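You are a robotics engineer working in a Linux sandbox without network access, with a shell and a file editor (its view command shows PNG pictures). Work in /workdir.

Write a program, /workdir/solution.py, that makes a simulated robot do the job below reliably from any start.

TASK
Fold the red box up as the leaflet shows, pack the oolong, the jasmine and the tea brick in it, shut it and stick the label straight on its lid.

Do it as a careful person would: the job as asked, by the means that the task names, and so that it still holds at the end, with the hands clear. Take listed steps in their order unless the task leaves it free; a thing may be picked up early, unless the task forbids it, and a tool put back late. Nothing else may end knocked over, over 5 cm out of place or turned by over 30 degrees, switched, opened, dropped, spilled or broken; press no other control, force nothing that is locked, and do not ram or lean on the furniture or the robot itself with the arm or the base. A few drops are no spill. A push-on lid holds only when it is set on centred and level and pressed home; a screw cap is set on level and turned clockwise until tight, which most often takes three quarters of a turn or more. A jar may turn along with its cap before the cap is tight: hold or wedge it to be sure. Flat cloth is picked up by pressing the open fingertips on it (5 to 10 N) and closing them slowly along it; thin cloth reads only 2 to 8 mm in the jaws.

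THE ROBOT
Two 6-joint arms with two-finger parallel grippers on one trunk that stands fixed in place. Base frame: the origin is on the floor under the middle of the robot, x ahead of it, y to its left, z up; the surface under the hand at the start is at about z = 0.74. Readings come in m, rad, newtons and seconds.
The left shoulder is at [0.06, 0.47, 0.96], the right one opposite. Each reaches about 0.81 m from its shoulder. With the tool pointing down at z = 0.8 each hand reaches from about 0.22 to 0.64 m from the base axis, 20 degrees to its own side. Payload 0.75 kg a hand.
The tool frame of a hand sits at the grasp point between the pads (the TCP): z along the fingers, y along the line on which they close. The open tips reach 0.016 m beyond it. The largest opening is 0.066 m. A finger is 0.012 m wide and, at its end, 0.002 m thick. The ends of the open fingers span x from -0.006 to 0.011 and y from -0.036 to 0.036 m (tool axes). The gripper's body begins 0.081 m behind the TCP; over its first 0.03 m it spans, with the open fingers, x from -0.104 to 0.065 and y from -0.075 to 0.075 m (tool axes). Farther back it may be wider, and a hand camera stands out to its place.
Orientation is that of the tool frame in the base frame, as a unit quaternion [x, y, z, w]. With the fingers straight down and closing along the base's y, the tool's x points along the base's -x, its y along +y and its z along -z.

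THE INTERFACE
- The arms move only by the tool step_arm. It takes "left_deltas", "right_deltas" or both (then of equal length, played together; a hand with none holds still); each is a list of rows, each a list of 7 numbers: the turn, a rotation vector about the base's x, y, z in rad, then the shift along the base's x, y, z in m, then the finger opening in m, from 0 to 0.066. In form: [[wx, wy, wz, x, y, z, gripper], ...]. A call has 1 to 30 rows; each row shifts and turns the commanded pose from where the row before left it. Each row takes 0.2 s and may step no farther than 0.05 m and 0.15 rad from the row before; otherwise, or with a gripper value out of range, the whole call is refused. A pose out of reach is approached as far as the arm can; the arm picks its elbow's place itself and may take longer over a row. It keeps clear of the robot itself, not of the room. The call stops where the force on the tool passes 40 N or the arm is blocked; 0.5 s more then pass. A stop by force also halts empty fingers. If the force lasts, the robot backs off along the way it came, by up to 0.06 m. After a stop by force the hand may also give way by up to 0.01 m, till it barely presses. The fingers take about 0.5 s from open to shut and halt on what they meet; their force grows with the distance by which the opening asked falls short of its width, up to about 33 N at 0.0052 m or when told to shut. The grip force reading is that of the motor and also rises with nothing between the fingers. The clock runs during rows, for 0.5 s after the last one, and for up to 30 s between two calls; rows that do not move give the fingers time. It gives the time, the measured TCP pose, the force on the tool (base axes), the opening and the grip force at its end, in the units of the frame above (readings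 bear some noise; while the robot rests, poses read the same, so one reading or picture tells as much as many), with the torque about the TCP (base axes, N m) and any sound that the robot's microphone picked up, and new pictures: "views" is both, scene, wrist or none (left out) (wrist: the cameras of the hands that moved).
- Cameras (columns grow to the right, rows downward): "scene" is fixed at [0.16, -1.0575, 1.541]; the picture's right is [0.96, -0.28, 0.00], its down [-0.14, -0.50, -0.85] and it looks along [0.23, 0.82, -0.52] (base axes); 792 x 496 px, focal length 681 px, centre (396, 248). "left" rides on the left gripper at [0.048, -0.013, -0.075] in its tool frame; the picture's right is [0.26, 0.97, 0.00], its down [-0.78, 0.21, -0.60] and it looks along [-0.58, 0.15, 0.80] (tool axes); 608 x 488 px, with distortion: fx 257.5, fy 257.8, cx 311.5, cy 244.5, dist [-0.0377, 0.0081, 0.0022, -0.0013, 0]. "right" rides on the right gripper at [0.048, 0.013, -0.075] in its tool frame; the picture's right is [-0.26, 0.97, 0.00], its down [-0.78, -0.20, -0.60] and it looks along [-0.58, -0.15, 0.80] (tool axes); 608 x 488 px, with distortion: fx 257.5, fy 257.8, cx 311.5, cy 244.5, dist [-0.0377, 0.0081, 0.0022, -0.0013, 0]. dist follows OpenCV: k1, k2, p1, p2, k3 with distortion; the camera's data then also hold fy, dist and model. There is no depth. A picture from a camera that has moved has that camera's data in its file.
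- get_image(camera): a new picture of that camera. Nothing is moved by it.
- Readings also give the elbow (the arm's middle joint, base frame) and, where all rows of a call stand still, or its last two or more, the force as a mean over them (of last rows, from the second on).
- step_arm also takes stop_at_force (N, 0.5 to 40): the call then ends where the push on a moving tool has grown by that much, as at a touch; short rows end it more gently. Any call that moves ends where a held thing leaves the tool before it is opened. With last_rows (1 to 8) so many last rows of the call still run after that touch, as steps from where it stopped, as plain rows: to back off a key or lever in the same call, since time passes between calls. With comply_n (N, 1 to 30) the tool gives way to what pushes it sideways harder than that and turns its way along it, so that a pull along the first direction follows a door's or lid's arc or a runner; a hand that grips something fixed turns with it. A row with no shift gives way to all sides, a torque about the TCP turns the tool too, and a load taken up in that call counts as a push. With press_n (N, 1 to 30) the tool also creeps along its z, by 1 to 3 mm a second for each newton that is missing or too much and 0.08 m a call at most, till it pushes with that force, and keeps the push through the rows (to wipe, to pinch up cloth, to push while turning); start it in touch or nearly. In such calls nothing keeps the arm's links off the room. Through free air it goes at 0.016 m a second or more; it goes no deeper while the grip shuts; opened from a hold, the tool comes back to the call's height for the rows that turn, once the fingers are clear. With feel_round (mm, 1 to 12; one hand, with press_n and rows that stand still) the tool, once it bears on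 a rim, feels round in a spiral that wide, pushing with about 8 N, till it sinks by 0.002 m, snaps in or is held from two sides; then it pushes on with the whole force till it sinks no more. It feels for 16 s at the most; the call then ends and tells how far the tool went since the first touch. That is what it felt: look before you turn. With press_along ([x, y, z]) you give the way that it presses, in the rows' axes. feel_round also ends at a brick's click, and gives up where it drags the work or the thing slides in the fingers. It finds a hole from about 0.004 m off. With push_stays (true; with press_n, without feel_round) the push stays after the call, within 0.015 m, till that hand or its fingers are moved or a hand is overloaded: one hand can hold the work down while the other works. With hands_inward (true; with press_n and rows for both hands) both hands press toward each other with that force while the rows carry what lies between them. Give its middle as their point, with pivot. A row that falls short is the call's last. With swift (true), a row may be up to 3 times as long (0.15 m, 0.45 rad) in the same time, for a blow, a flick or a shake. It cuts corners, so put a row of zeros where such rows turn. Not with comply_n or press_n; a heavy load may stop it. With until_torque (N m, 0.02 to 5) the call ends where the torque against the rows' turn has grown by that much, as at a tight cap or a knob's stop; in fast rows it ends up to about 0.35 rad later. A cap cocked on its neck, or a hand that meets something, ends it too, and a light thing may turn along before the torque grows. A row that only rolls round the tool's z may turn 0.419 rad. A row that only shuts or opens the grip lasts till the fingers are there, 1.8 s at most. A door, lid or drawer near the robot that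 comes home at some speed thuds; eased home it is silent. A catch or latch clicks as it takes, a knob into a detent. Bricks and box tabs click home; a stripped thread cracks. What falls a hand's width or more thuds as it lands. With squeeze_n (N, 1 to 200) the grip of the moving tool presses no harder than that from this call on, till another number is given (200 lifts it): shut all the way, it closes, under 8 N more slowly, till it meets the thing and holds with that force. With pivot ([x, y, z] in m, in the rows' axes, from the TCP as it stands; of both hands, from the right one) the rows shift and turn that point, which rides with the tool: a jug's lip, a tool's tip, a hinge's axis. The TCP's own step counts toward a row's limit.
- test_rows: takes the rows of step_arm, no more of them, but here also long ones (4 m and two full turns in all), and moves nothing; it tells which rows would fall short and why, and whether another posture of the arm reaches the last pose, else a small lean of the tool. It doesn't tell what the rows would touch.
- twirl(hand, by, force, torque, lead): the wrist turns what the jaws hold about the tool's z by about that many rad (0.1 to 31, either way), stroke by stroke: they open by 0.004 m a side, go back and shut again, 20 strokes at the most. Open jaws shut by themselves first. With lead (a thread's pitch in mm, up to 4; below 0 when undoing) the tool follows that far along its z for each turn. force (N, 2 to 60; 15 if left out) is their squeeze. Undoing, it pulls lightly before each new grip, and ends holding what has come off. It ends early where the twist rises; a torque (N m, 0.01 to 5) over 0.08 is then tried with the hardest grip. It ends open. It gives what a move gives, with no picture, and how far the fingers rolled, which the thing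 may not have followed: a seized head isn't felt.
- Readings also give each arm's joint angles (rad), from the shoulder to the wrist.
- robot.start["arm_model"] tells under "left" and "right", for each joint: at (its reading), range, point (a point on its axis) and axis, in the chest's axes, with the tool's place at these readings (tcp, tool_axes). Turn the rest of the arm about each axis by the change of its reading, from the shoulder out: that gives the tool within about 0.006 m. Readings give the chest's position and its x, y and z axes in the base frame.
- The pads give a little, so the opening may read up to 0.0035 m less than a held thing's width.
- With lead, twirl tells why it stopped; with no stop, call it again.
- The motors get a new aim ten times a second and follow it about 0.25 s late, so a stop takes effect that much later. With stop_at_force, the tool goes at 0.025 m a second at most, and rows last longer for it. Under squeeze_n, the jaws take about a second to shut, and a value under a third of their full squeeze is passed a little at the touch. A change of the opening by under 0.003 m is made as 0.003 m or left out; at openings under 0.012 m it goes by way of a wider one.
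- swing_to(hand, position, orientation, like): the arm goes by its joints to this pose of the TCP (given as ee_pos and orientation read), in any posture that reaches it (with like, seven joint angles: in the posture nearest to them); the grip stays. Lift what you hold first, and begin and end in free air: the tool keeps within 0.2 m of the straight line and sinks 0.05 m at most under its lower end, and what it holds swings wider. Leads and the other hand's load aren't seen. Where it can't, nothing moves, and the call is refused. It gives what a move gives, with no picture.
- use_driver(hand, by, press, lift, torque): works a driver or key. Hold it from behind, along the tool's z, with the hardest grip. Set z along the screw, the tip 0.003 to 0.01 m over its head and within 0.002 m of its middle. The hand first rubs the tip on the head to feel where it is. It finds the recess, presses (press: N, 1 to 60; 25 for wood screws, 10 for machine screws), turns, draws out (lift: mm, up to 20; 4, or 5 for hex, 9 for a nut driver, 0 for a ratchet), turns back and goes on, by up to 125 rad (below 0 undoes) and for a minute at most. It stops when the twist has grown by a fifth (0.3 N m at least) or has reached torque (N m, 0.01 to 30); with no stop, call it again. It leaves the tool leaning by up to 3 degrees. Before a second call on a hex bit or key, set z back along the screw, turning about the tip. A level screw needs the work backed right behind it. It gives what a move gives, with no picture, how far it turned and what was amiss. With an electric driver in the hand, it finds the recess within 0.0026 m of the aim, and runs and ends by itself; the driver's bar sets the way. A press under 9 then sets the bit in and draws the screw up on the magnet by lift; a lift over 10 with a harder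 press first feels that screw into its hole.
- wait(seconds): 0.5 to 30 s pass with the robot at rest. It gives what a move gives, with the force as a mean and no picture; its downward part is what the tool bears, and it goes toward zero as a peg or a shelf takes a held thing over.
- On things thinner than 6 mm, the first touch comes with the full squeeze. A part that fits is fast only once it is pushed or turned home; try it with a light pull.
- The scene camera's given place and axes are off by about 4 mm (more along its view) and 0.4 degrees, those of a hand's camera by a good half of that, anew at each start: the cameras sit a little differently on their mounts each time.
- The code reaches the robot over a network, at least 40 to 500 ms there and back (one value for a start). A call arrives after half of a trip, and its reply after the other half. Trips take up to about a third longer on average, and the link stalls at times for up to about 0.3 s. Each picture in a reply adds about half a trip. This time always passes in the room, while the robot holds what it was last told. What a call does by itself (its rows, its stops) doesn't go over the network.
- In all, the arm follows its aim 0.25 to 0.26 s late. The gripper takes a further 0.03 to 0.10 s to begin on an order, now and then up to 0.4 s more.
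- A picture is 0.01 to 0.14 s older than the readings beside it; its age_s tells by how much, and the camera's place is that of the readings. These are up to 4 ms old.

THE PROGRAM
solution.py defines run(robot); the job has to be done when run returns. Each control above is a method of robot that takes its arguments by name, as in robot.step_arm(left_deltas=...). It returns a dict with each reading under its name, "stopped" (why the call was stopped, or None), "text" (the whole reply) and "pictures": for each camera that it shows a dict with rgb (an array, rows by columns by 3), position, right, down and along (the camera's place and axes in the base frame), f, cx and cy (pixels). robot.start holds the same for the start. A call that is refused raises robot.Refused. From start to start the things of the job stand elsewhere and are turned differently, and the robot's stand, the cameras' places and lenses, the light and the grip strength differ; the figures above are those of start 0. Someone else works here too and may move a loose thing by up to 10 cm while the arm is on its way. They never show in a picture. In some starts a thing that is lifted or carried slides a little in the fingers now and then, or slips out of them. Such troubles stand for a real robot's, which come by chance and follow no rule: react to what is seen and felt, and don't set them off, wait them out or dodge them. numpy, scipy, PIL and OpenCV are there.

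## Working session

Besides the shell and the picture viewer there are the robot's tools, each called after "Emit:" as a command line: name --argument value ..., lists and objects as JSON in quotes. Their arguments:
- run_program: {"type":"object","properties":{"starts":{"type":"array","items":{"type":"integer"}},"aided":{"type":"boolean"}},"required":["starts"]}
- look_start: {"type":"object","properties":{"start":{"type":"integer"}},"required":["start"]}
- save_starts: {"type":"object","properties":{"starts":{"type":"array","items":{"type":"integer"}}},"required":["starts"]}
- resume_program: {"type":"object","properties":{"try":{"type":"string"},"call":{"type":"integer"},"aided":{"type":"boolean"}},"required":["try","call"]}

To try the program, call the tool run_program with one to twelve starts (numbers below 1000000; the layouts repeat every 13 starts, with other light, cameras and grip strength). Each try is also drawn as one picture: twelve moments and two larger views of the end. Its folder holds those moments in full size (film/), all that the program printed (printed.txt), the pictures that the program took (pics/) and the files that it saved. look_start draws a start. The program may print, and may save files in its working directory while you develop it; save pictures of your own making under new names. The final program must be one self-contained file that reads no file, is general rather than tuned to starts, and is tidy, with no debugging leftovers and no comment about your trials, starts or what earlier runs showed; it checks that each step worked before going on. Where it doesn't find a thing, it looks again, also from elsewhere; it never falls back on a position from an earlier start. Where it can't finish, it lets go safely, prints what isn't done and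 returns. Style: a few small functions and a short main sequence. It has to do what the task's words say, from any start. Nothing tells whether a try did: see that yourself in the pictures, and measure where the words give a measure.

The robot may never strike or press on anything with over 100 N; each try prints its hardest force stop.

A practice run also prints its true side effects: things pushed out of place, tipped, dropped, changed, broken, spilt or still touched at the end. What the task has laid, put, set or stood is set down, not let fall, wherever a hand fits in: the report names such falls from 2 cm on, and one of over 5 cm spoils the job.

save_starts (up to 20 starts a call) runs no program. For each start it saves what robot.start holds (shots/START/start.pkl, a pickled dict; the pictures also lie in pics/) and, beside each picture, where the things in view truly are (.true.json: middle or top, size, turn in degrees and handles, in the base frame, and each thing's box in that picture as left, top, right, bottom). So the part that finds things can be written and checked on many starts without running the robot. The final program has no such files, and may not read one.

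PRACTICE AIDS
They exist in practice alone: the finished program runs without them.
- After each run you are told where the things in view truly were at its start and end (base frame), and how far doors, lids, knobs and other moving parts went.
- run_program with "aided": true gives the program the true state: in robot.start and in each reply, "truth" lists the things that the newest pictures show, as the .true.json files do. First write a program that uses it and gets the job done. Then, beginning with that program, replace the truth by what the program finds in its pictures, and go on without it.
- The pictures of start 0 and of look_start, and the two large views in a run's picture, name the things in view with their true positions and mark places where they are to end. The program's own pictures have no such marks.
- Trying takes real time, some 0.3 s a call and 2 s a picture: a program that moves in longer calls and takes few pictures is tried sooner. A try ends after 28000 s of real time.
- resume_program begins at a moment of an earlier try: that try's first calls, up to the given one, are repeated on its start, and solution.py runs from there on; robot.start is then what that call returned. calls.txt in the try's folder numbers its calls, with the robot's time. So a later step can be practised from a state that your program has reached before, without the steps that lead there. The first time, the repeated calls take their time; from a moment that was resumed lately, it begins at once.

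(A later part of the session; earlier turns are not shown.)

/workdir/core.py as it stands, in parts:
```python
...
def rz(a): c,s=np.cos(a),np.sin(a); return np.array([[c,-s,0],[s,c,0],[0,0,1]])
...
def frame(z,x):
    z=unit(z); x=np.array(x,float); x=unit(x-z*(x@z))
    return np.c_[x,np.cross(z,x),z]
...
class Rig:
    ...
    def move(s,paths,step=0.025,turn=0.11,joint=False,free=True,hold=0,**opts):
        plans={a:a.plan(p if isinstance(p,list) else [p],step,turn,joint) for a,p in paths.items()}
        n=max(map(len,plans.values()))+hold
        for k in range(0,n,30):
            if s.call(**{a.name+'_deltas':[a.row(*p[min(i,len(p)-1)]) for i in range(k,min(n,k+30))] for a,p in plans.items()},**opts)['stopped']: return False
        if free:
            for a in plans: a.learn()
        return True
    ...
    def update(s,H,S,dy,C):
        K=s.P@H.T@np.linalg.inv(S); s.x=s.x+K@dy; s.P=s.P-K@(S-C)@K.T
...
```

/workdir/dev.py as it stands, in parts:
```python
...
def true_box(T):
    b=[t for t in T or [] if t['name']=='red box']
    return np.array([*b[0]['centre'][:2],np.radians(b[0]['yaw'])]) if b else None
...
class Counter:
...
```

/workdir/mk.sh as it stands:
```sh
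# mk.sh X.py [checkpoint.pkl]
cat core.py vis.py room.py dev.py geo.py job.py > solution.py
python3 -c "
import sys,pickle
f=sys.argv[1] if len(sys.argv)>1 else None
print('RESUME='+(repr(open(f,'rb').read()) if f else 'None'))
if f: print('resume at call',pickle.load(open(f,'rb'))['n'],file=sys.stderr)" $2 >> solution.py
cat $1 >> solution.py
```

View /workdir/v/a.png

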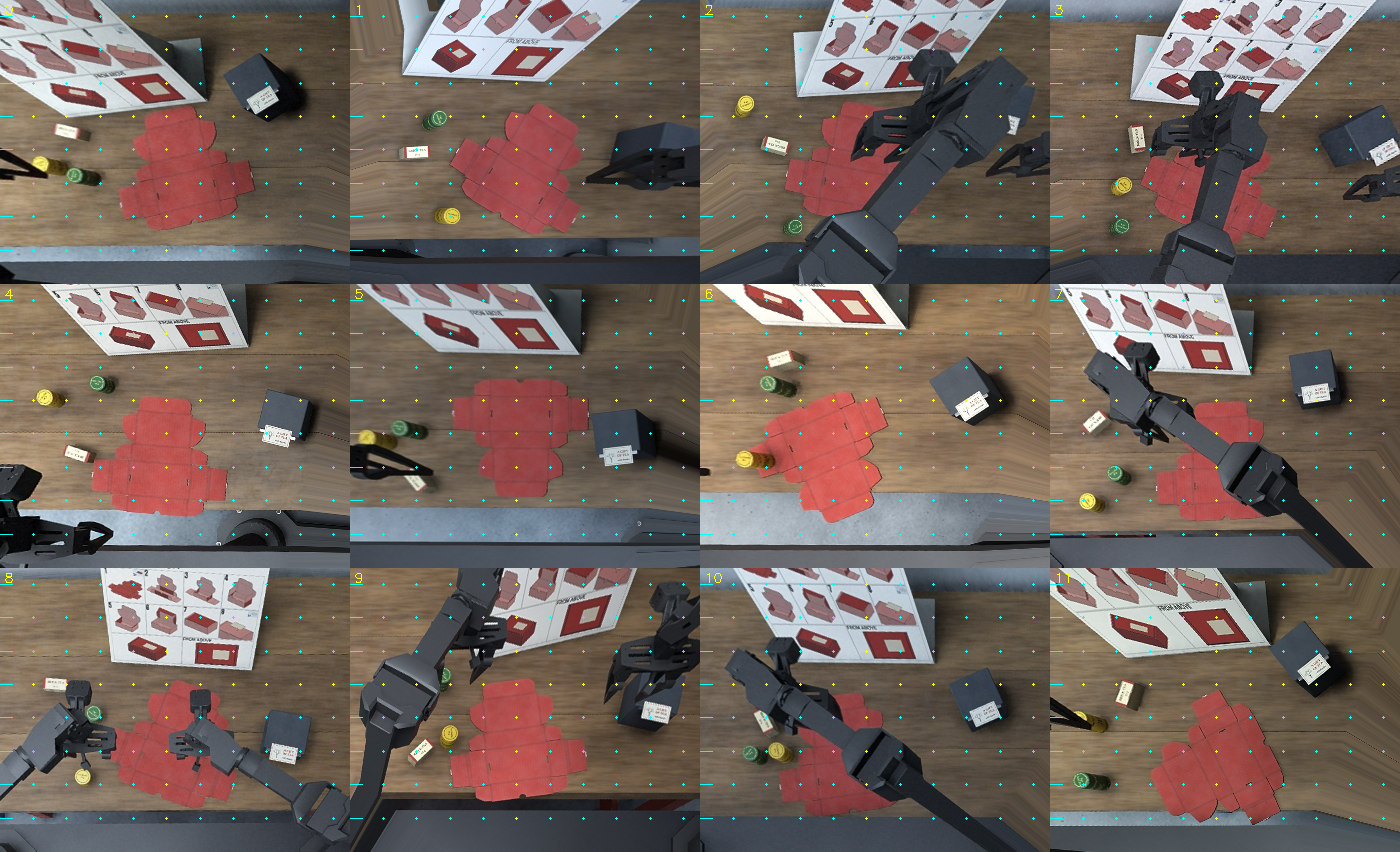

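```bash
cd /workdir && python3 - <<'E'
import pickle,numpy as np
np.set_printoptions(precision=2,suppress=True,linewidth=200)
for k in range(13):
    s=pickle.load(open(f'shots/{k}/start.pkl','rb')); print(k,np.array(s['left_ee_pos']),np.array(s['right_ee_pos']),np.array(s['left_joint angles']),np.array(s['pictures']['scene']['position']),s['pictures']['scene']['rgb'].shape,np.array(s['chest position']))
E
for r in 033 035 036 045 046 048; do echo "## $r"; sed -n '/^def run(/,$p' runs/${r}_start7/solution.py | cut -c1-260; done
```

```text
0 [0.32 0.16 1.07] [ 0.34 -0.09  1.03] [0.88 0.16 0.   1.35 0.   1.65 0.88] [ 0.16 -1.06  1.54] (496, 792, 3) [-0.    0.    0.96]
1 [0.36 0.2  1.03] [ 0.29 -0.04  1.05] [0.72 0.16 0.   1.47 0.   1.52 0.71] [0.32 0.76 1.33] (496, 792, 3) [0.   0.   0.96]
2 [0.36 0.21 1.05] [ 0.34 -0.08  1.02] [0.71 0.12 0.   1.46 0.   1.57 0.7 ] [0.11 0.64 1.62] (496, 792, 3) [-0.   -0.    0.96]
3 [0.4  0.32 1.  ] [ 0.29 -0.05  1.06] [0.41 0.05 0.   1.71 0.   1.39 0.41] [0.09 0.84 1.85] (496, 792, 3) [-0.    0.    0.96]
4 [0.36 0.21 1.04] [ 0.28 -0.08  1.08] [0.71 0.12 0.   1.48 0.   1.55 0.7 ] [ 0.38 -0.6   1.6 ] (496, 792, 3) [ 0.   -0.    0.96]
5 [0.36 0.22 1.01] [ 0.34 -0.11  0.99] [0.7  0.13 0.   1.57 0.   1.45 0.7 ] [ 0.26 -0.78  1.35] (496, 792, 3) [0.   0.   0.96]
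6 [0.39 0.3  1.  ] [ 0.35 -0.07  1.02] [0.47 0.06 0.   1.71 0.   1.39 0.47] [ 0.3  -0.8   1.35] (496, 792, 3) [ 0.   -0.    0.96]
7 [0.33 0.26 1.07] [ 0.35 -0.07  1.03] [ 0.67 -0.04  0.    1.58  0.    1.61  0.67] [-0.13 -0.58  1.86] (496, 792, 3) [-0.   -0.    0.96]
8 [0.32 0.16 1.08] [ 0.34 -0.09  0.98] [0.88 0.15 0.   1.32 0.   1.68 0.88] [ 0.05 -0.05  2.13] (496, 792, 3) [0.   0.   0.96]
9 [0.41 0.25 1.  ] [ 0.34 -0.1   1.03] [0.56 0.19 0.   1.54 0.   1.42 0.56] [-0.28  0.48  1.81] (496, 792, 3) [0.   0.   0.96]
10 [0.35 0.29 1.01] [ 0.35 -0.07  0.99] [ 0.55 -0.04  0.    1.79 -0.    1.4   0.55] [-0.11 -0.67  1.87] (496, 792, 3) [0.   0.   0.96]
11 [0.32 0.16 1.06] [ 0.34 -0.08  1.02] [0.88 0.15 0.   1.39 0.   1.62 0.88] [ 0.16 -0.77  1.38] (496, 792, 3) [ 0.   -0.    0.96]
12 [0.41 0.23 0.98] [ 0.34 -0.08  1.01] [0.6  0.25 0.   1.51 0.   1.39 0.6 ] [-0.26 -0.67  1.85] (496, 792, 3) [0.   0.   0.96]
## 033
def run(robot):
    g=begin(robot); L,R=g.arms
    park(g,L,'oolong',(.40,.42))
    drag(g,{L:(-120,0),R:(120,0)},(.38,.045,-np.pi/2)); ckpt(g,'placed')
    lever_up(g,[L,R],'inner',(201,-25),56,(1,0,0),(0,-1,0),14,42); rest(g,R); ckpt(g,'inner')
    for v in (-1,1):
        crease_ear(g,L,v); rest(g,L)
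    ckpt(g,'ears')
    for v in (-1,1):
        hold(g,R,-5,10*v,(-25,20,0)); lift_wall(g,L,v); ckpt(g,f'low{v}')
        if v<0: let_go(g,R)
    turn_wall(g,L,1); ckpt(g,'back')
    hold(g,R,0,-5,(-40,19,128)); turn_wall(g,L,-1); ckpt(g,'walls')
## 035
def run(robot):
    g=begin(robot); L,R=g.arms
    turn_wall(g,L,1)
    hold(g,R,0,-5,(-40,19,128)); turn_wall(g,L,-1); ckpt(g,'walls')
    hold(g,R,58,-5,(-7,24,145))
    for v in (1,-1): fold_ear(g,L,v)
    ckpt(g,'earsL')
    stroke_ears(g,L); ckpt(g,'stroked')
## 036
def run(robot):
    g=begin(robot); L,R=g.arms
    let_go(g,R); rest(g,L); locate(g,L,R,back=6,front=6)
    stroke_ears(g,L); ckpt(g,'stroked')
    for v in (1,-1): fold_ear(g,R,v)
    ckpt(g,'earsR')
    raise_side(g,R); ckpt(g,'raisedR')
    roll_side(g,R); ckpt(g,'sideR')
## 045
def run(robot):
    g=begin(robot); L,R=g.arms
    g.ang.update(outerR=89.5,topR=93,innerR=86,front=88.5,back=88.5); rest(g,L,R); locate(g,L,R,innerL=5)
    fold_side(g,L); rest(g,L,R); locate(g,L,R,lid=5); ckpt(g,'sides')
## 046
def run(robot):
    g=begin(robot); L,R=g.arms; g.loud=0
    g.ang.update(outerR=89.5,topR=93,innerR=86,front=88.5,back=88.5); rest(g,L,R); locate(g,L,R,innerL=5)
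    hold_lid(g,R); raise_side(g,L); ckpt(g,'raisedL'); bar_side(g,L); release_lid(g,R); g.loud=1; latch_side(g,L); g.loud=0
    rest(g,L,R); locate(g,L,R,lid=5); truth(g,'end'); ckpt(g,'sides')
## 048
def run(robot):
    g=begin(robot); L,R=g.arms; g.loud=0
    fork_side(g,L); release_lid(g,R); g.loud=1; latch_side(g,L); g.loud=0
    rest(g,L,R); locate(g,L,R,lid=5); truth(g,'end'); ckpt(g,'sides')
```

```bash
cd /workdir && sed -n '/^def stroke_ears/,/^def [a-z_]*(/p' runs/036_start7/solution.py | cut -c1-260; for r in 035 036; do echo "## $r"; cut -c1-200 runs/${r}_start7/printed.txt | grep -v "^ *lag" | tail -32; done
```

```text
def stroke_ears(g,a):
    """Draw the two folded ears down between the pads, which pulls the long walls upright, and hold the box there."""
    travel(g,a,raised(stroke_pose(a,18,.036),.055),[stroke_pose(a,3,0)]); see(g,a,back=4,front=4)
    g.move({a:stroke_pose(a,19,.036)},step=.012); g.settle(a)
    g.move({a:stroke_pose(a,19,.014)},free=False,hold=2); g.move({a:stroke_pose(a,19,0)},free=False,hold=9,squeeze_n=4); print('  width',a.width); truth(g,'pinch',a)
    g.move({a:[stroke_pose(a,8,0,5),stroke_pose(a,6,0,11)]},free=False,step=.004); g.ang.update(back=91,front=91); truth(g,'stroked',a,g.other(a))
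RESUME=b'\x80\x04\x95/\x89\x00\x00\x00\x00\x00\x00}\x94(\x8c\x01n\x94K\xd1\x8c\x03rig\x94}\x94(\x8c\x01x\x94\x8c\x16numpy._core.multiarray\x94\x8c\x0c_reconstruct\x94\x93\x94\x8c\x05numpy\x94\x8c\x07ndarray\x94\x93\x94K\x00\x85\x94C\x01b\x94\x87\x94R\x94(K\x01
def run(robot):
## 035
  width 0.0018
[0] over back=145 bearL=-27 fearL=24 front=28 innerL=19 innerR=20 ([0.343, 0.033, 0.745], -106.0, 4) l[-113   30   31]e[-1  4  5]
   locate 0.87 [(196, 0.9), (148, 1.2)] back=88/nan bearL=4/nan [ 1.3 -0.7 12.5]
   see [(35, 1.5)] [ 1.3 -0.6 12.2]
   see [(126, 1.3)] front=31/28 fearL=25/24 [ 1.  -0.6 14.5]
  width 0.002
[1] over back=82 bearL=3 fearL=-25 fearR=-22 front=145 innerL=19 outerL=2 ([0.389, 0.026, 0.743], -96.0, 1) l[-116  -30   26]e[-4 -3  0]
   locate 0.85 [(238, 1.2), (126, 1.3)] front=84/nan fearL=1/2 [2.9 0.4 7.2]
CKPT walls call 171
   see [(34, 1.4)] bearL=4/3 back=85/80 [3.3 0.4 7.6]
[2] bearL back=76 bearL=154 bearR=-10 fearR=-10 front=86 ([0.377, 0.027, 0.741], -95.0, 0) l[-65  32  21]e[0 1 1] r[62 -6  7]e[ 4 -1  2]
[3] bearL back=76 bearL=91 bearR=-10 fearR=-10 front=86 innerL=19 ([0.377, 0.027, 0.741], -95.0, 0) l[-157   25   73]e[ 1  0 -1] r[62 -6  7]e[ 4 -1  2]
[4] fearL back=76 bearL=91 bearR=-10 fearL=148 fearR=-10 front=80 ([0.377, 0.027, 0.741], -95.0, 0) l[-64 -31  21]e[ 2  0 -1] r[62 -6  7]e[ 4 -1  2]
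[5] fearL back=76 bearR=-10 fearL=88 fearR=-10 front=80 innerL=19 ([0.377, 0.027, 0.741], -95.0, 0) l[-154  -23   77]e[ 1  0 -1] r[62 -6  7]e[ 4 -1  2]
CKPT earsL call 209
   see [(24, 1.6)] back=85/76 front=85/80 [3.1 0.4 7.9]
  width 0.0169
[6] pinch bearL=91 bearR=-10 fearL=88 fearR=-10 front=80 innerL=19 ([0.377, 0.027, 0.741], -95.0, 0) l[-89  13  19]e[ 1 -1  0] r[62 -6  7]e[ 4 -1  2]
[7] stroked bearL=90 bearR=-10 fearL=88 fearR=-10 front=80 innerL=19 ([0.377, 0.027, 0.741], -95.0, 0) l[-91  10   7]e[ 0 -4  1] r[62 -6  7]e[ 4 -1  2]
CKPT stroked call 219
## 036
   locate 0.89 [(248, 0.9), (198, 1.2)] back=76/nan front=84/nan [ 0.9 -0.3  9.2]
  width 0.0026
[0] pinch back=76 bearL=90 fearL=88 fearR=-9 front=80 innerL=19 ([0.379, 0.027, 0.742], -94.0, 0) l[-91  14  18]e[-1  0 -1]
[2] stroked back=91 bearL=88 fearL=88 front=80 innerL=19 ([0.381, 0.027, 0.742], -93.0, 0) l[-92  11   7]e[-1 -3  1]
CKPT stroked call 226
[3] bearR back=91 bearL=88 bearR=144 fearL=88 fearR=-9 innerL=19 ([0.384, 0.027, 0.742], -92.0, 0) l[-93  11   7]e[-2 -2  1] r[65 31 15]e[-1  0 -5]
[4] bearR bearL=88 bearR=84 fearL=88 innerL=19 innerR=19 ([0.384, 0.027, 0.742], -92.0, 0) l[-92  11   7]e[-2 -2  1] r[156  24  71]e[-1 -1 -4]
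   see [(36, 1.2)] fearR=-3/-9 front=89/80 [ -4.    0.8 -24.6]
[5] fearR bearL=89 bearR=84 fearL=88 fearR=155 front=78 innerL=19 ([0.384, 0.027, 0.742], -92.0, 1) l[-92  12   7]e[-2 -2  1] r[ 64 -32  21]e[-1 -1 -1]
[6] fearR bearL=89 fearL=88 fearR=92 innerL=19 innerR=19 ([0.384, 0.027, 0.742], -92.0, 1) l[-92  12   7]e[-2 -2  1] r[154 -21  78]e[0 2 0]
CKPT earsR call 260
   see [(7, 1.4)] innerR=20/19 [ -4.    0.8 -24.6]
[7] caught bearL=89 bearR=84 fearL=88 fearR=92 innerL=19 innerR=53 outerR=9 topR=13 ([0.385, 0.029, 0.742], -92.0, 0) l[-93  12   7]e[-3 -2  1] r[151 -19  31]e[2 3 1]
  width 0.0019
[8] raised bearL=89 bearR=89 fearL=88 fearR=92 innerL=19 innerR=16 outerL=3 outerR=88 ([0.385, 0.029, 0.746], -92.0, 3) l[-93  12   7]e[-3 -2  1] r[ 89 -22  86]e[2 0 0]
[9] let back=90 bearL=89 fearL=88 innerL=19 innerR=28 outerL=2 topR=2 ([0.384, 0.029, 0.743], -92.0, 1) l[-93  12   7]e[-2 -1  1]
CKPT raisedR call 277
[10] up bearL=89 fearL=88 fearR=92 innerL=19 innerR=37 outerR=85 topR=6 ([0.384, 0.028, 0.741], -92.0, 0) l[-93  12   7]e[-2 -1  1] r[114 -20  83]e[1 2 2]
[11] down bearL=89 bearR=90 fearL=88 fearR=92 innerL=19 innerR=111 outerR=90 topR=17 ([0.384, 0.028, 0.741], -92.0, 0) l[-93  12   7]e[-2 -1  1] r[ 86 -20  34]e[-1  2  2]
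[12] near bearL=89 bearR=90 fearL=88 fearR=90 innerL=19 innerR=128 outerR=90 topR=26 ([0.384, 0.028, 0.741], -92.0, 0) l[-93  12   7]e[-2 -1  1] r[ 83 -20  28]e[-3  2  4]
  width 0.01
[13] pinched bearL=89 bearR=90 fearL=88 fearR=90 innerL=19 innerR=124 outerR=91 topR=52 ([0.384, 0.028, 0.741], -92.0, 0) l[-93  12   7]e[-2 -1  1] r[ 88 -20  28]e[-2  2  4]
CKPT sideR call 287
```

```bash
cd /workdir && cat > e.py <<'E'
def run(robot):
    g=Rig(Counter(robot)); L,R=g.arms; out=[]; T={}
    def keep(name,r):
        a=g.left if name=='left' else g.right
        out.append(dict(name=name,pic=r['pictures'][name],q=a.q.copy(),width=a.width)); T.update({t['name']:t for t in r.get('truth',[])})
    for n in ('left','right','scene'): keep(n,robot.start)
    def shoot(*names):
        for n in names: keep(n,robot.get_image(camera=n))
    for k,(x,y,z,fw,inw,roll) in enumerate([(.42,.14,.98,.35,.1,0),(.44,.36,.98,.35,0,0),(.27,.42,.98,-.1,0,0)]):
        g.move({a:(np.array([x,y*a.side,z]),frame([fw,-a.side*inw,-1],[-np.cos(roll),a.side*np.sin(roll),0])) for a in g.arms},step=.045,joint=True); shoot('left','right')
    shoot('scene')
    b=true_box(T.values()); c=b[:2]+rz(b[2])[:2,1]*.04; c=np.clip(c,(.37,-.04),(.45,.06))
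    for x,y,z,fw,inw,roll in [(-.1,.14,.92,0,.1,.3),(-.04,.13,.86,.2,.5,1.5),(-.15,.13,.86,.6,.1,.5),(0,.15,.86,-.3,.4,1.3),(-.06,.2,.86,.1,.9,2.2)]:
        g.move({a:(np.array([x+c[0],y*a.side+c[1],z]),frame([fw,-a.side*inw,-1],[-np.cos(roll),a.side*np.sin(roll),0])) for a in g.arms},step=.04,joint=True); shoot('left','right')
    pickle.dump(dict(views=out,truth=T),open('survey.pkl','wb'))
E
sh mk.sh e.py
```

```text
(no output)
```

Emit:
run_program --starts '[13,14,15,16,17,18,19]' --aided true

```text
start 13: the program ran to its end; ended at 37 s after 25 calls; force stops 0; side effects: none; picture: runs/060_start13/film.png
truly, at the start (base frame, m): red box middle [0.391, -0.052, 0.741], turned -78.0 degrees; oolong middle [0.426, 0.23, 0.758], turned -20.0 degrees; red box inside top [0.395, -0.051, 0.743], turned -78.0 degrees; jasmine middle [0.458, 0.33, 0.758], turned -70.0 degrees; tea brick middle [0.56, 0.278, 0.751], turned -103.0 degrees; label middle [0.614, -0.353, 0.815], turned -59.0 degrees; red box front wall middle [0.316, -0.068, 0.741], turned to 0.0 degrees (shut 90.0, open 0.0); red box left inner wall middle [0.353, 0.12, 0.741], turned to 0.0 degrees (shut 90.0, open 0.0); red box right front ear middle [0.341, -0.178, 0.741], turned to -0.0 degrees (shut 90.0, open 0.0); red box left wall top middle [0.359, 0.093, 0.741], turned to -0.0 degrees (shut 90.0, open 0.0); red box right outer wall middle [0.417, -0.168, 0.741], turned to -0.0 degrees (shut 90.0, open 0.0); red box left outer wall middle [0.365, 0.064, 0.741], turned to -0.0 degrees (shut 90.0, open 0.0); red box right wall top middle [0.423, -0.196, 0.741], turned to -0.0 degrees (shut 90.0, open 0.0); red box left back ear middle [0.441, 0.074, 0.741],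 turned to 0.0 degrees (shut 90.0, open 0.0); red box back wall middle [0.466, -0.035, 0.741], turned to -0.0 degrees (shut 90.0, open 0.0); red box right inner wall middle [0.429, -0.224, 0.741], turned to 0.0 degrees (shut 90.0, open 0.0)
truly, at the end (base frame, m): red box middle [0.391, -0.052, 0.741], turned -78.0 degrees; oolong middle [0.426, 0.23, 0.758], turned -20.0 degrees; red box inside top [0.395, -0.051, 0.743], turned -78.0 degrees; jasmine middle [0.458, 0.33, 0.758], turned -70.0 degrees; tea brick middle [0.56, 0.278, 0.751], turned -103.0 degrees; label middle [0.614, -0.353, 0.815], turned -59.0 degrees; red box left inner wall middle [0.353, 0.12, 0.741], turned to 0.0 degrees (shut 90.0, open 0.0); red box right inner wall middle [0.429, -0.224, 0.741], turned to 0.0 degrees (shut 90.0, open 0.0); red box right wall top middle [0.423, -0.196, 0.741], turned to -0.0 degrees (shut 90.0, open 0.0); red box left wall top middle [0.359, 0.093, 0.741], turned to -0.0 degrees (shut 90.0, open 0.0); red box right front ear middle [0.341, -0.178, 0.741], turned to -0.0 degrees (shut 90.0, open 0.0); red box right outer wall middle [0.417, -0.168, 0.741], turned to -0.0 degrees (shut 90.0, open 0.0); red box left outer wall middle [0.365, 0.064, 0.741], turned to -0.0 degrees (shut 90.0, open 0.0); red box left back ear middle [0.441, 0.074, 0.741], turned to 0.0 degrees (shut 90.0, open 0.0); red box left front ear middle [0.293, 0.041, 0.741], turned to -0.0 degrees (shut 90.0, open 0.0); red box right back ear middle [0.489, -0.145, 0.741], turned to 0.0 degrees (shut 90.0, open 0.0)
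truly, parts that move: red box front wall turns from 90 (shut) to 0 (open) degrees: 0 at the start, 0 to 0 on the way, 0 at the end; red box left inner wall turns from 90 (shut) to 0 (open) degrees: 0 at the start, 0 to 0 on the way, 0 at the end; red box right front ear turns from 90 (shut) to 0 (open) degrees: -0 at the start, -0 to -0 on the way, -0 at the end; red box left wall top turns from 90 (shut) to 0 (open) degrees: -0 at the start, -0 to -0 on the way, -0 at the end; red box right outer wall turns from 90 (shut) to 0 (open) degrees: -0 at the start, -0 to -0 on the way, -0 at the end; red box left outer wall turns from 90 (shut) to 0 (open) degrees: -0 at the start, -0 to -0 on the way, -0 at the end; red box right wall top turns from 90 (shut) to 0 (open) degrees: -0 at the start, -0 to -0 on the way, -0 at the end; red box left back ear turns from 90 (shut) to 0 (open) degrees: 0 at the start, 0 to 0 on the way, 0 at the end

start 14: the program ran to its end; ended at 34 s after 25 calls; force stops 0; side effects: none; picture: runs/060_start14/film.png
truly, at the start (base frame, m): red box middle [0.383, 0.007, 0.741], turned -121.0 degrees; oolong middle [0.57, 0.262, 0.758], turned 23.0 degrees; red box inside top [0.386, 0.005, 0.743], turned -121.0 degrees; jasmine middle [0.295, 0.227, 0.758], turned -103.0 degrees; tea brick middle [0.479, 0.314, 0.751], turned -87.0 degrees; label middle [0.41, -0.326, 0.815], turned -105.0 degrees; red box right front ear middle [0.26, -0.05, 0.741], turned to -0.0 degrees (shut 90.0, open 0.0); red box right outer wall middle [0.321, -0.095, 0.741], turned to -0.0 degrees (shut 90.0, open 0.0); red box right wall top middle [0.306, -0.12, 0.741], turned to -0.0 degrees (shut 90.0, open 0.0); red box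 right inner wall middle [0.291, -0.144, 0.741], turned to 0.0 degrees (shut 90.0, open 0.0); red box right back ear middle [0.389, -0.128, 0.741], turned to 0.0 degrees (shut 90.0, open 0.0); red box front wall middle [0.317, 0.047, 0.741], turned to 0.0 degrees (shut 90.0, open 0.0); red box left front ear middle [0.376, 0.142, 0.741], turned to -0.0 degrees (shut 90.0, open 0.0); red box back wall middle [0.449, -0.033, 0.741], turned to -0.0 degrees (shut 90.0, open 0.0); red box left inner wall middle [0.474, 0.157, 0.741], turned to 0.0 degrees (shut 90.0, open 0.0); red box left wall top middle [0.459, 0.133, 0.741], turned to -0.0 degrees (shut 90.0, open 0.0)
truly, at the end (base frame, m): red box middle [0.383, 0.007, 0.741], turned -121.0 degrees; oolong middle [0.57, 0.262, 0.758], turned 23.0 degrees; red box inside top [0.386, 0.005, 0.743], turned -121.0 degrees; jasmine middle [0.295, 0.227, 0.758], turned -103.0 degrees; tea brick middle [0.479, 0.314, 0.751], turned -87.0 degrees; label middle [0.41, -0.326, 0.815], turned -105.0 degrees; red box left front ear middle [0.376, 0.142, 0.741], turned to -0.0 degrees (shut 90.0, open 0.0); red box right back ear middle [0.389, -0.128, 0.741], turned to 0.0 degrees (shut 90.0, open 0.0); red box right inner wall middle [0.291, -0.144, 0.741], turned to 0.0 degrees (shut 90.0, open 0.0); red box right wall top middle [0.306, -0.12, 0.741], turned to -0.0 degrees (shut 90.0, open 0.0); red box left wall top middle [0.459, 0.133, 0.741], turned to -0.0 degrees (shut 90.0, open 0.0); red box right lid wing middle [0.462, -0.158, 0.741], turned to 0.0 degrees (shut 90.0, open 0.0); red box left inner wall middle [0.474, 0.157, 0.741], turned to 0.0 degrees (shut 90.0, open 0.0); red box left outer wall middle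 [0.444, 0.109, 0.741], turned to -0.0 degrees (shut 90.0, open 0.0); red box right outer wall middle [0.321, -0.095, 0.741], turned to -0.0 degrees (shut 90.0, open 0.0); label feeder middle [0.468, -0.341, 0.777], turned -105.0 degrees
truly, parts that move: red box right front ear turns from 90 (shut) to 0 (open) degrees: -0 at the start, -0 to -0 on the way, -0 at the end; red box right outer wall turns from 90 (shut) to 0 (open) degrees: -0 at the start, -0 to -0 on the way, -0 at the end; red box right wall top turns from 90 (shut) to 0 (open) degrees: -0 at the start, -0 to -0 on the way, -0 at the end; red box right inner wall turns from 90 (shut) to 0 (open) degrees: 0 at the start, 0 to 0 on the way, 0 at the end; red box right back ear turns from 90 (shut) to 0 (open) degrees: 0 at the start, 0 to 0 on the way, 0 at the end; red box front wall turns from 90 (shut) to 0 (open) degrees: 0 at the start, 0 to 0 on the way, 0 at the end; red box left front ear turns from 90 (shut) to 0 (open) degrees: -0 at the start, -0 to -0 on the way, -0 at the end; red box back wall turns from 90 (shut) to 0 (open) degrees: -0 at the start, -0 to -0 on the way, -0 at the end

start 15: the program ran to its end; ended at 48 s after 25 calls; force stops 0; side effects: none; picture: runs/060_start15/film.png
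truly, at the start (base frame, m): red box middle [0.394, 0.049, 0.741], turned -100.0 degrees; oolong middle [0.266, 0.235, 0.758], turned 122.0 degrees; red box inside top [0.398, 0.048, 0.743], turned -100.0 degrees; jasmine middle [0.618, 0.382, 0.758], turned 112.0 degrees; tea brick middle [0.508, 0.286, 0.751], turned 75.0 degrees; label middle [0.549, -0.314, 0.815], turned -105.0 degrees; red box right outer wall middle [0.374, -0.069, 0.741], turned to -0.0 degrees (shut 90.0, open 0.0); red box right front ear middle [0.3, -0.049, 0.741], turned to -0.0 degrees (shut 90.0, open 0.0); red box right wall top middle [0.369, -0.097, 0.741], turned to -0.0 degrees (shut 90.0, open 0.0); red box right inner wall middle [0.364, -0.125, 0.741], turned to 0.0 degrees (shut 90.0, open 0.0); red box right back ear middle [0.449, -0.075, 0.741], turned to 0.0 degrees (shut 90.0, open 0.0); red box front wall middle [0.318, 0.062, 0.741], turned to 0.0 degrees (shut 90.0, open 0.0); red box left front ear middle [0.338, 0.172, 0.741], turned to -0.0 degrees (shut 90.0, open 0.0); red box left inner wall middle [0.424, 0.222, 0.741], turned to 0.0 degrees (shut 90.0, open 0.0); red box left wall top middle [0.419, 0.194, 0.741], turned to -0.0 degrees (shut 90.0, open 0.0); red box back wall middle [0.47, 0.035, 0.741], turned to -0.0 degrees (shut 90.0, open 0.0)
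truly, at the end (base frame, m): red box middle [0.394, 0.049, 0.741], turned -100.0 degrees; oolong middle [0.266, 0.235, 0.758], turned 122.0 degrees; red box inside top [0.398, 0.048, 0.743], turned -100.0 degrees; jasmine middle [0.618, 0.382, 0.758], turned 112.0 degrees; tea brick middle [0.508, 0.286, 0.751], turned 75.0 degrees; label middle [0.549, -0.314, 0.815], turned -105.0 degrees; red box left inner wall middle [0.424, 0.222, 0.741], turned to 0.0 degrees (shut 90.0, open 0.0); red box right inner wall middle [0.364, -0.125, 0.741], turned to 0.0 degrees (shut 90.0, open 0.0); red box left wall top middle [0.419, 0.194, 0.741], turned to -0.0 degrees (shut 90.0, open 0.0); red box right wall top middle [0.369, -0.097, 0.741], turned to -0.0 degrees (shut 90.0, open 0.0); red box left front ear middle [0.338, 0.172, 0.741], turned to -0.0 degrees (shut 90.0, open 0.0); red box left outer wall middle [0.414, 0.166, 0.741], turned to -0.0 degrees (shut 90.0, open 0.0); red box right outer wall middle [0.374, -0.069, 0.741], turned to -0.0 degrees (shut 90.0, open 0.0); red box right back ear middle [0.449, -0.075, 0.741], turned to 0.0 degrees (shut 90.0, open 0.0); red box right front ear middle [0.3, -0.049, 0.741], turned to -0.0 degrees (shut 90.0, open 0.0); red box left back ear middle [0.487, 0.146, 0.741], turned to 0.0 degrees (shut 90.0, open 0.0)
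truly, parts that move: red box right outer wall turns from 90 (shut) to 0 (open) degrees: -0 at the start, -0 to -0 on the way, -0 at the end; red box right front ear turns from 90 (shut) to 0 (open) degrees: -0 at the start, -0 to -0 on the way, -0 at the end; red box right wall top turns from 90 (shut) to 0 (open) degrees: -0 at the start, -0 to -0 on the way, -0 at the end; red box right inner wall turns from 90 (shut) to 0 (open) degrees: 0 at the start, 0 to 0 on the way, 0 at the end; red box right back ear turns from 90 (shut) to 0 (open) degrees: 0 at the start, 0 to 0 on the way, 0 at the end; red box front wall turns from 90 (shut) to 0 (open) degrees: 0 at the start, 0 to 0 on the way, 0 at the end; red box left front ear turns from 90 (shut) to 0 (open) degrees: -0 at the start, -0 to -0 on the way, -0 at the end; red box left inner wall turns from 90 (shut) to 0 (open) degrees: 0 at the start, 0 to 0 on the way, 0 at the end

start 16: the program ran to its end; ended at 34 s after 25 calls; force stops 0; side effects: none; picture: runs/060_start16/film.png
truly, at the start (base frame, m): red box middle [0.354, 0.047, 0.741], turned -114.0 degrees; oolong middle [0.264, 0.317, 0.758], turned 71.0 degrees; red box inside top [0.358, 0.045, 0.743], turned -114.0 degrees; jasmine middle [0.382, 0.312, 0.758], turned 47.0 degrees; tea brick middle [0.524, 0.263, 0.751], turned 8.0 degrees; label middle [0.46, -0.384, 0.815], turned -61.0 degrees; red box left inner wall middle [0.425, 0.208, 0.741], turned to 0.0 degrees (shut 90.0, open 0.0); red box right outer wall middle [0.307, -0.062, 0.741], turned to -0.0 degrees (shut 90.0, open 0.0); red box right back ear middle [0.379, -0.086, 0.741], turned to 0.0 degrees (shut 90.0, open 0.0); red box back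 wall middle [0.425, 0.016, 0.741], turned to -0.0 degrees (shut 90.0, open 0.0); red box right wall top middle [0.295, -0.089, 0.741], turned to -0.0 degrees (shut 90.0, open 0.0); red box left wall top middle [0.414, 0.182, 0.741], turned to -0.0 degrees (shut 90.0, open 0.0); red box right inner wall middle [0.284, -0.114, 0.741], turned to 0.0 degrees (shut 90.0, open 0.0); red box right front ear middle [0.24, -0.026, 0.741], turned to -0.0 degrees (shut 90.0, open 0.0); red box right lid wing middle [0.455, -0.107, 0.741], turned to 0.0 degrees (shut 90.0, open 0.0); red box front wall middle [0.284, 0.078, 0.741], turned to 0.0 degrees (shut 90.0, open 0.0)
truly, at the end (base frame, m): red box middle [0.354, 0.047, 0.741], turned -114.0 degrees; oolong middle [0.264, 0.317, 0.758], turned 71.0 degrees; red box inside top [0.358, 0.045, 0.743], turned -114.0 degrees; jasmine middle [0.382, 0.312, 0.758], turned 47.0 degrees; tea brick middle [0.524, 0.263, 0.751], turned 8.0 degrees; label middle [0.46, -0.384, 0.815], turned -61.0 degrees; red box left front ear middle [0.33, 0.18, 0.741], turned to -0.0 degrees (shut 90.0, open 0.0); red box right inner wall middle [0.284, -0.114, 0.741], turned to 0.0 degrees (shut 90.0, open 0.0); red box right wall top middle [0.295, -0.089, 0.741], turned to -0.0 degrees (shut 90.0, open 0.0); red box left inner wall middle [0.425, 0.208, 0.741], turned to 0.0 degrees (shut 90.0, open 0.0); red box left wall top middle [0.414, 0.182, 0.741], turned to -0.0 degrees (shut 90.0, open 0.0); red box right back ear middle [0.379, -0.086, 0.741], turned to 0.0 degrees (shut 90.0, open 0.0); red box left outer wall middle [0.402, 0.156, 0.741], turned to -0.0 degrees (shut 90.0, open 0.0); red box right outer wall middle [0.307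, -0.062, 0.741], turned to -0.0 degrees (shut 90.0, open 0.0); red box right lid wing middle [0.455, -0.107, 0.741], turned to 0.0 degrees (shut 90.0, open 0.0); red box front wall middle [0.284, 0.078, 0.741], turned to 0.0 degrees (shut 90.0, open 0.0)
truly, parts that move: red box left inner wall turns from 90 (shut) to 0 (open) degrees: 0 at the start, 0 to 0 on the way, 0 at the end; red box right outer wall turns from 90 (shut) to 0 (open) degrees: -0 at the start, -0 to -0 on the way, -0 at the end; red box right back ear turns from 90 (shut) to 0 (open) degrees: 0 at the start, 0 to 0 on the way, 0 at the end; red box back wall turns from 90 (shut) to 0 (open) degrees: -0 at the start, -0 to -0 on the way, -0 at the end; red box right wall top turns from 90 (shut) to 0 (open) degrees: -0 at the start, -0 to -0 on the way, -0 at the end; red box left wall top turns from 90 (shut) to 0 (open) degrees: -0 at the start, -0 to -0 on the way, -0 at the end; red box right inner wall turns from 90 (shut) to 0 (open) degrees: 0 at the start, 0 to 0 on the way, 0 at the end; red box right front ear turns from 90 (shut) to 0 (open) degrees: -0 at the start, -0 to -0 on the way, -0 at the end

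start 17: the program ran to its end; ended at 37 s after 25 calls; force stops 0; side effects: none; picture: runs/060_start17/film.png
truly, at the start (base frame, m): red box middle [0.365, 0.028, 0.741], turned -94.0 degrees; oolong middle [0.645, 0.185, 0.758], turned -96.0 degrees; red box inside top [0.369, 0.027, 0.743], turned -94.0 degrees; jasmine middle [0.603, 0.337, 0.758], turned -38.0 degrees; tea brick middle [0.442, 0.259, 0.751], turned 72.0 degrees; label middle [0.486, -0.348, 0.815], turned -104.0 degrees; red box right outer wall middle [0.355, -0.091, 0.741], turned to -0.0 degrees (shut 90.0, open 0.0); red box right wall top middle [0.353, -0.12, 0.741], turned to 0.0 degrees (shut 90.0, open 0.0); red box right inner wall middle [0.351, -0.148, 0.741], turned to 0.0 degrees (shut 90.0, open 0.0); red box right front ear middle [0.28, -0.078, 0.741], turned to -0.0 degrees (shut 90.0, open 0.0); red box right back ear middle [0.431, -0.09, 0.741], turned to 0.0 degrees (shut 90.0, open 0.0); red box front wall middle [0.288, 0.034, 0.741], turned to 0.0 degrees (shut 90.0, open 0.0); red box back wall middle [0.442, 0.022, 0.741], turned to -0.0 degrees (shut 90.0, open 0.0); red box left front ear middle [0.298, 0.145, 0.741], turned to -0.0 degrees (shut 90.0, open 0.0); red box left wall top middle [0.376, 0.175, 0.741], turned to -0.0 degrees (shut 90.0, open 0.0); red box left outer wall middle [0.374, 0.146, 0.741], turned to -0.0 degrees (shut 90.0, open 0.0)
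truly, at the end (base frame, m): red box middle [0.365, 0.028, 0.741], turned -94.0 degrees; oolong middle [0.645, 0.185, 0.758], turned -96.0 degrees; red box inside top [0.369, 0.027, 0.743], turned -94.0 degrees; jasmine middle [0.603, 0.337, 0.758], turned -38.0 degrees; tea brick middle [0.442, 0.259, 0.751], turned 72.0 degrees; label middle [0.486, -0.348, 0.815], turned -104.0 degrees; red box left inner wall middle [0.378, 0.203, 0.741], turned to 0.0 degrees (shut 90.0, open 0.0); red box right inner wall middle [0.351, -0.148, 0.741], turned to 0.0 degrees (shut 90.0, open 0.0); red box left wall top middle [0.376, 0.175, 0.741], turned to -0.0 degrees (shut 90.0, open 0.0); red box right wall top middle [0.353, -0.12, 0.741], turned to 0.0 degrees (shut 90.0, open 0.0); red box left outer wall middle [0.374, 0.146, 0.741], turned to -0.0 degrees (shut 90.0, open 0.0); red box left front ear middle [0.298, 0.145, 0.741], turned to -0.0 degrees (shut 90.0, open 0.0); red box right outer wall middle [0.355, -0.091, 0.741], turned to -0.0 degrees (shut 90.0, open 0.0); red box right back ear middle [0.431, -0.09, 0.741], turned to 0.0 degrees (shut 90.0, open 0.0); red box right front ear middle [0.28, -0.078, 0.741], turned to -0.0 degrees (shut 90.0, open 0.0); red box left back ear middle [0.449, 0.134, 0.741], turned to 0.0 degrees (shut 90.0, open 0.0)
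truly, parts that move: red box right outer wall turns from 90 (shut) to 0 (open) degrees: -0 at the start, -0 to -0 on the way, -0 at the end; red box right wall top turns from 90 (shut) to 0 (open) degrees: 0 at the start, 0 to 0 on the way, 0 at the end; red box right inner wall turns from 90 (shut) to 0 (open) degrees: 0 at the start, 0 to 0 on the way, 0 at the end; red box right front ear turns from 90 (shut) to 0 (open) degrees: -0 at the start, -0 to -0 on the way, -0 at the end; red box right back ear turns from 90 (shut) to 0 (open) degrees: 0 at the start, 0 to 0 on the way, 0 at the end; red box front wall turns from 90 (shut) to 0 (open) degrees: 0 at the start, 0 to 0 on the way, 0 at the end; red box back wall turns from 90 (shut) to 0 (open) degrees: -0 at the start, -0 to -0 on the way, -0 at the end; red box left front ear turns from 90 (shut) to 0 (open) degrees: -0 at the start, -0 to -0 on the way, -0 at the end

start 18: the program ran to its end; ended at 36 s after 25 calls; force stops 0; side effects: none; picture: runs/060_start18/film.png
truly, at the start (base frame, m): red box middle [0.554, -0.016, 0.741], turned 90.0 degrees; oolong middle [0.499, 0.287, 0.758], turned -98.0 degrees; red box inside top [0.55, -0.016, 0.743], turned 90.0 degrees; jasmine middle [0.47, 0.379, 0.758], turned -46.0 degrees; tea brick middle [0.354, 0.27, 0.751], turned 40.0 degrees; label middle [0.411, -0.364, 0.815], turned -83.0 degrees; red box left lid wing middle [0.401, -0.116, 0.741], turned to 0.0 degrees (shut 90.0, open 0.0); red box tuck flap middle [0.33, -0.015, 0.741], turned to -0.0 degrees (shut 90.0, open 0.0); red box lid middle [0.402, -0.016, 0.741], turned to -0.0 degrees (shut 90.0, open 0.0); red box left back ear middle [0.478,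 -0.128, 0.741], turned to 0.0 degrees (shut 90.0, open 0.0); red box back wall middle [0.477, -0.016, 0.741], turned to -0.0 degrees (shut 90.0, open 0.0); red box right lid wing middle [0.401, 0.085, 0.741], turned to 0.0 degrees (shut 90.0, open 0.0); red box right back ear middle [0.479, 0.096, 0.741], turned to 0.0 degrees (shut 90.0, open 0.0); red box left outer wall middle [0.554, -0.135, 0.741], turned to -0.0 degrees (shut 90.0, open 0.0); red box left wall top middle [0.554, -0.164, 0.741], turned to -0.0 degrees (shut 90.0, open 0.0); red box left inner wall middle [0.554, -0.192, 0.741], turned to 0.0 degrees (shut 90.0, open 0.0)
truly, at the end (base frame, m): red box middle [0.554, -0.016, 0.741], turned 90.0 degrees; oolong middle [0.499, 0.287, 0.758], turned -98.0 degrees; red box inside top [0.55, -0.016, 0.743], turned 90.0 degrees; jasmine middle [0.47, 0.379, 0.758], turned -46.0 degrees; tea brick middle [0.354, 0.27, 0.751], turned 40.0 degrees; label middle [0.411, -0.364, 0.815], turned -83.0 degrees; red box right lid wing middle [0.401, 0.085, 0.741], turned to 0.0 degrees (shut 90.0, open 0.0); red box left lid wing middle [0.401, -0.116, 0.741], turned to 0.0 degrees (shut 90.0, open 0.0); red box right back ear middle [0.479, 0.096, 0.741], turned to 0.0 degrees (shut 90.0, open 0.0); red box left back ear middle [0.478, -0.128, 0.741], turned to 0.0 degrees (shut 90.0, open 0.0); label feeder middle [0.471, -0.357, 0.777], turned -83.0 degrees; red box left inner wall middle [0.554, -0.192, 0.741], turned to 0.0 degrees (shut 90.0, open 0.0); red box right inner wall middle [0.555, 0.16, 0.741], turned to 0.0 degrees (shut 90.0, open 0.0); red box left wall top middle [0.554, -0.164, 0.741], turned to -0.0 degrees (shut 90.0, open 0.0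); red box right wall top middle [0.555, 0.132, 0.741], turned to -0.0 degrees (shut 90.0, open 0.0); red box left outer wall middle [0.554, -0.135, 0.741], turned to -0.0 degrees (shut 90.0, open 0.0)
truly, parts that move: red box left lid wing turns from 90 (shut) to 0 (open) degrees: 0 at the start, 0 to 0 on the way, 0 at the end; red box tuck flap turns from 90 (shut) to 0 (open) degrees: -0 at the start, -0 to -0 on the way, -0 at the end; red box lid turns from 90 (shut) to 0 (open) degrees: -0 at the start, -0 to -0 on the way, -0 at the end; red box left back ear turns from 90 (shut) to 0 (open) degrees: 0 at the start, 0 to 0 on the way, 0 at the end; red box back wall turns from 90 (shut) to 0 (open) degrees: -0 at the start, -0 to -0 on the way, -0 at the end; red box right lid wing turns from 90 (shut) to 0 (open) degrees: 0 at the start, 0 to 0 on the way, 0 at the end; red box right back ear turns from 90 (shut) to 0 (open) degrees: 0 at the start, 0 to 0 on the way, 0 at the end; red box left outer wall turns from 90 (shut) to 0 (open) degrees: -0 at the start, -0 to -0 on the way, -0 at the end

start 19: the program ran to its end; ended at 32 s after 25 calls; force stops 0; side effects: none; picture: runs/060_start19/film.png
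truly, at the start (base frame, m): red box middle [0.486, 0.125, 0.741], turned 113.0 degrees; oolong middle [0.626, 0.215, 0.758], turned -151.0 degrees; red box inside top [0.483, 0.124, 0.743], turned 113.0 degrees; jasmine middle [0.415, 0.274, 0.761], turned -95.0 degrees; tea brick middle [0.704, 0.207, 0.751], turned -73.0 degrees; label middle [0.545, -0.382, 0.815], turned -57.0 degrees; red box right wall top middle [0.429, 0.262, 0.741], turned to 0.0 degrees (shut 90.0, open 0.0); red box right outer wall middle [0.44, 0.235, 0.741], turned to -0.0 degrees (shut 90.0, open 0.0); red box right inner wall middle [0.418, 0.288, 0.741], turned to 0.0 degrees (shut 90.0, open 0.0); red box right back ear middle [0.373, 0.2, 0.741], turned to 0.0 degrees (shut 90.0, open 0.0); red box right front ear middle [0.513, 0.258, 0.741], turned to -0.0 degrees (shut 90.0, open 0.0); red box left lid wing middle [0.384, -0.026, 0.741], turned to 0.0 degrees (shut 90.0, open 0.0); red box right lid wing middle [0.306, 0.159, 0.741], turned to 0.0 degrees (shut 90.0, open 0.0); red box back wall middle [0.415, 0.096, 0.741], turned to -0.0 degrees (shut 90.0, open 0.0); red box left back ear middle [0.46, -0.007, 0.741], turned to 0.0 degrees (shut 90.0, open 0.0); red box front wall middle [0.557, 0.155, 0.741], turned to -0.0 degrees (shut 90.0, open 0.0)
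truly, at the end (base frame, m): red box middle [0.486, 0.125, 0.741], turned 113.0 degrees; oolong middle [0.626, 0.215, 0.758], turned -151.0 degrees; red box inside top [0.483, 0.124, 0.743], turned 113.0 degrees; jasmine middle [0.415, 0.274, 0.761], turned -95.0 degrees; tea brick middle [0.704, 0.207, 0.751], turned -73.0 degrees; label middle [0.545, -0.382, 0.815], turned -57.0 degrees; red box right inner wall middle [0.418, 0.288, 0.741], turned to 0.0 degrees (shut 90.0, open 0.0); red box right wall top middle [0.429, 0.262, 0.741], turned to 0.0 degrees (shut 90.0, open 0.0); red box right outer wall middle [0.44, 0.235, 0.741], turned to -0.0 degrees (shut 90.0, open 0.0); red box right back ear middle [0.373, 0.2, 0.741], turned to 0.0 degrees (shut 90.0, open 0.0); red box left lid wing middle [0.384, -0.026, 0.741], turned to 0.0 degrees (shut 90.0, open 0.0); red box right front ear middle [0.513, 0.258, 0.741], turned to -0.0 degrees (shut 90.0, open 0.0); red box right lid wing middle [0.306, 0.159, 0.741], turned to 0.0 degrees (shut 90.0, open 0.0); red box left back ear middle [0.46, -0.007, 0.741], turned to 0.0 degrees (shut 90.0, open 0.0); red box back wall middle [0.415, 0.096, 0.741], turned to -0.0 degrees (shut 90.0, open 0.0); red box front wall middle [0.557, 0.155, 0.741], turned to -0.0 degrees (shut 90.0, open 0.0)
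truly, parts that move: red box right wall top turns from 90 (shut) to 0 (open) degrees: 0 at the start, 0 to 0 on the way, 0 at the end; red box right outer wall turns from 90 (shut) to 0 (open) degrees: -0 at the start, -0 to -0 on the way, -0 at the end; red box right inner wall turns from 90 (shut) to 0 (open) degrees: 0 at the start, 0 to 0 on the way, 0 at the end; red box right back ear turns from 90 (shut) to 0 (open) degrees: 0 at the start, 0 to 0 on the way, 0 at the end; red box right front ear turns from 90 (shut) to 0 (open) degrees: -0 at the start, -0 to -0 on the way, -0 at the end; red box left lid wing turns from 90 (shut) to 0 (open) degrees: 0 at the start, 0 to 0 on the way, 0 at the end; red box right lid wing turns from 90 (shut) to 0 (open) degrees: 0 at the start, 0 to 0 on the way, 0 at the end; red box back wall turns from 90 (shut) to 0 (open) degrees: -0 at the start, -0 to -0 on the way, -0 at the end
```

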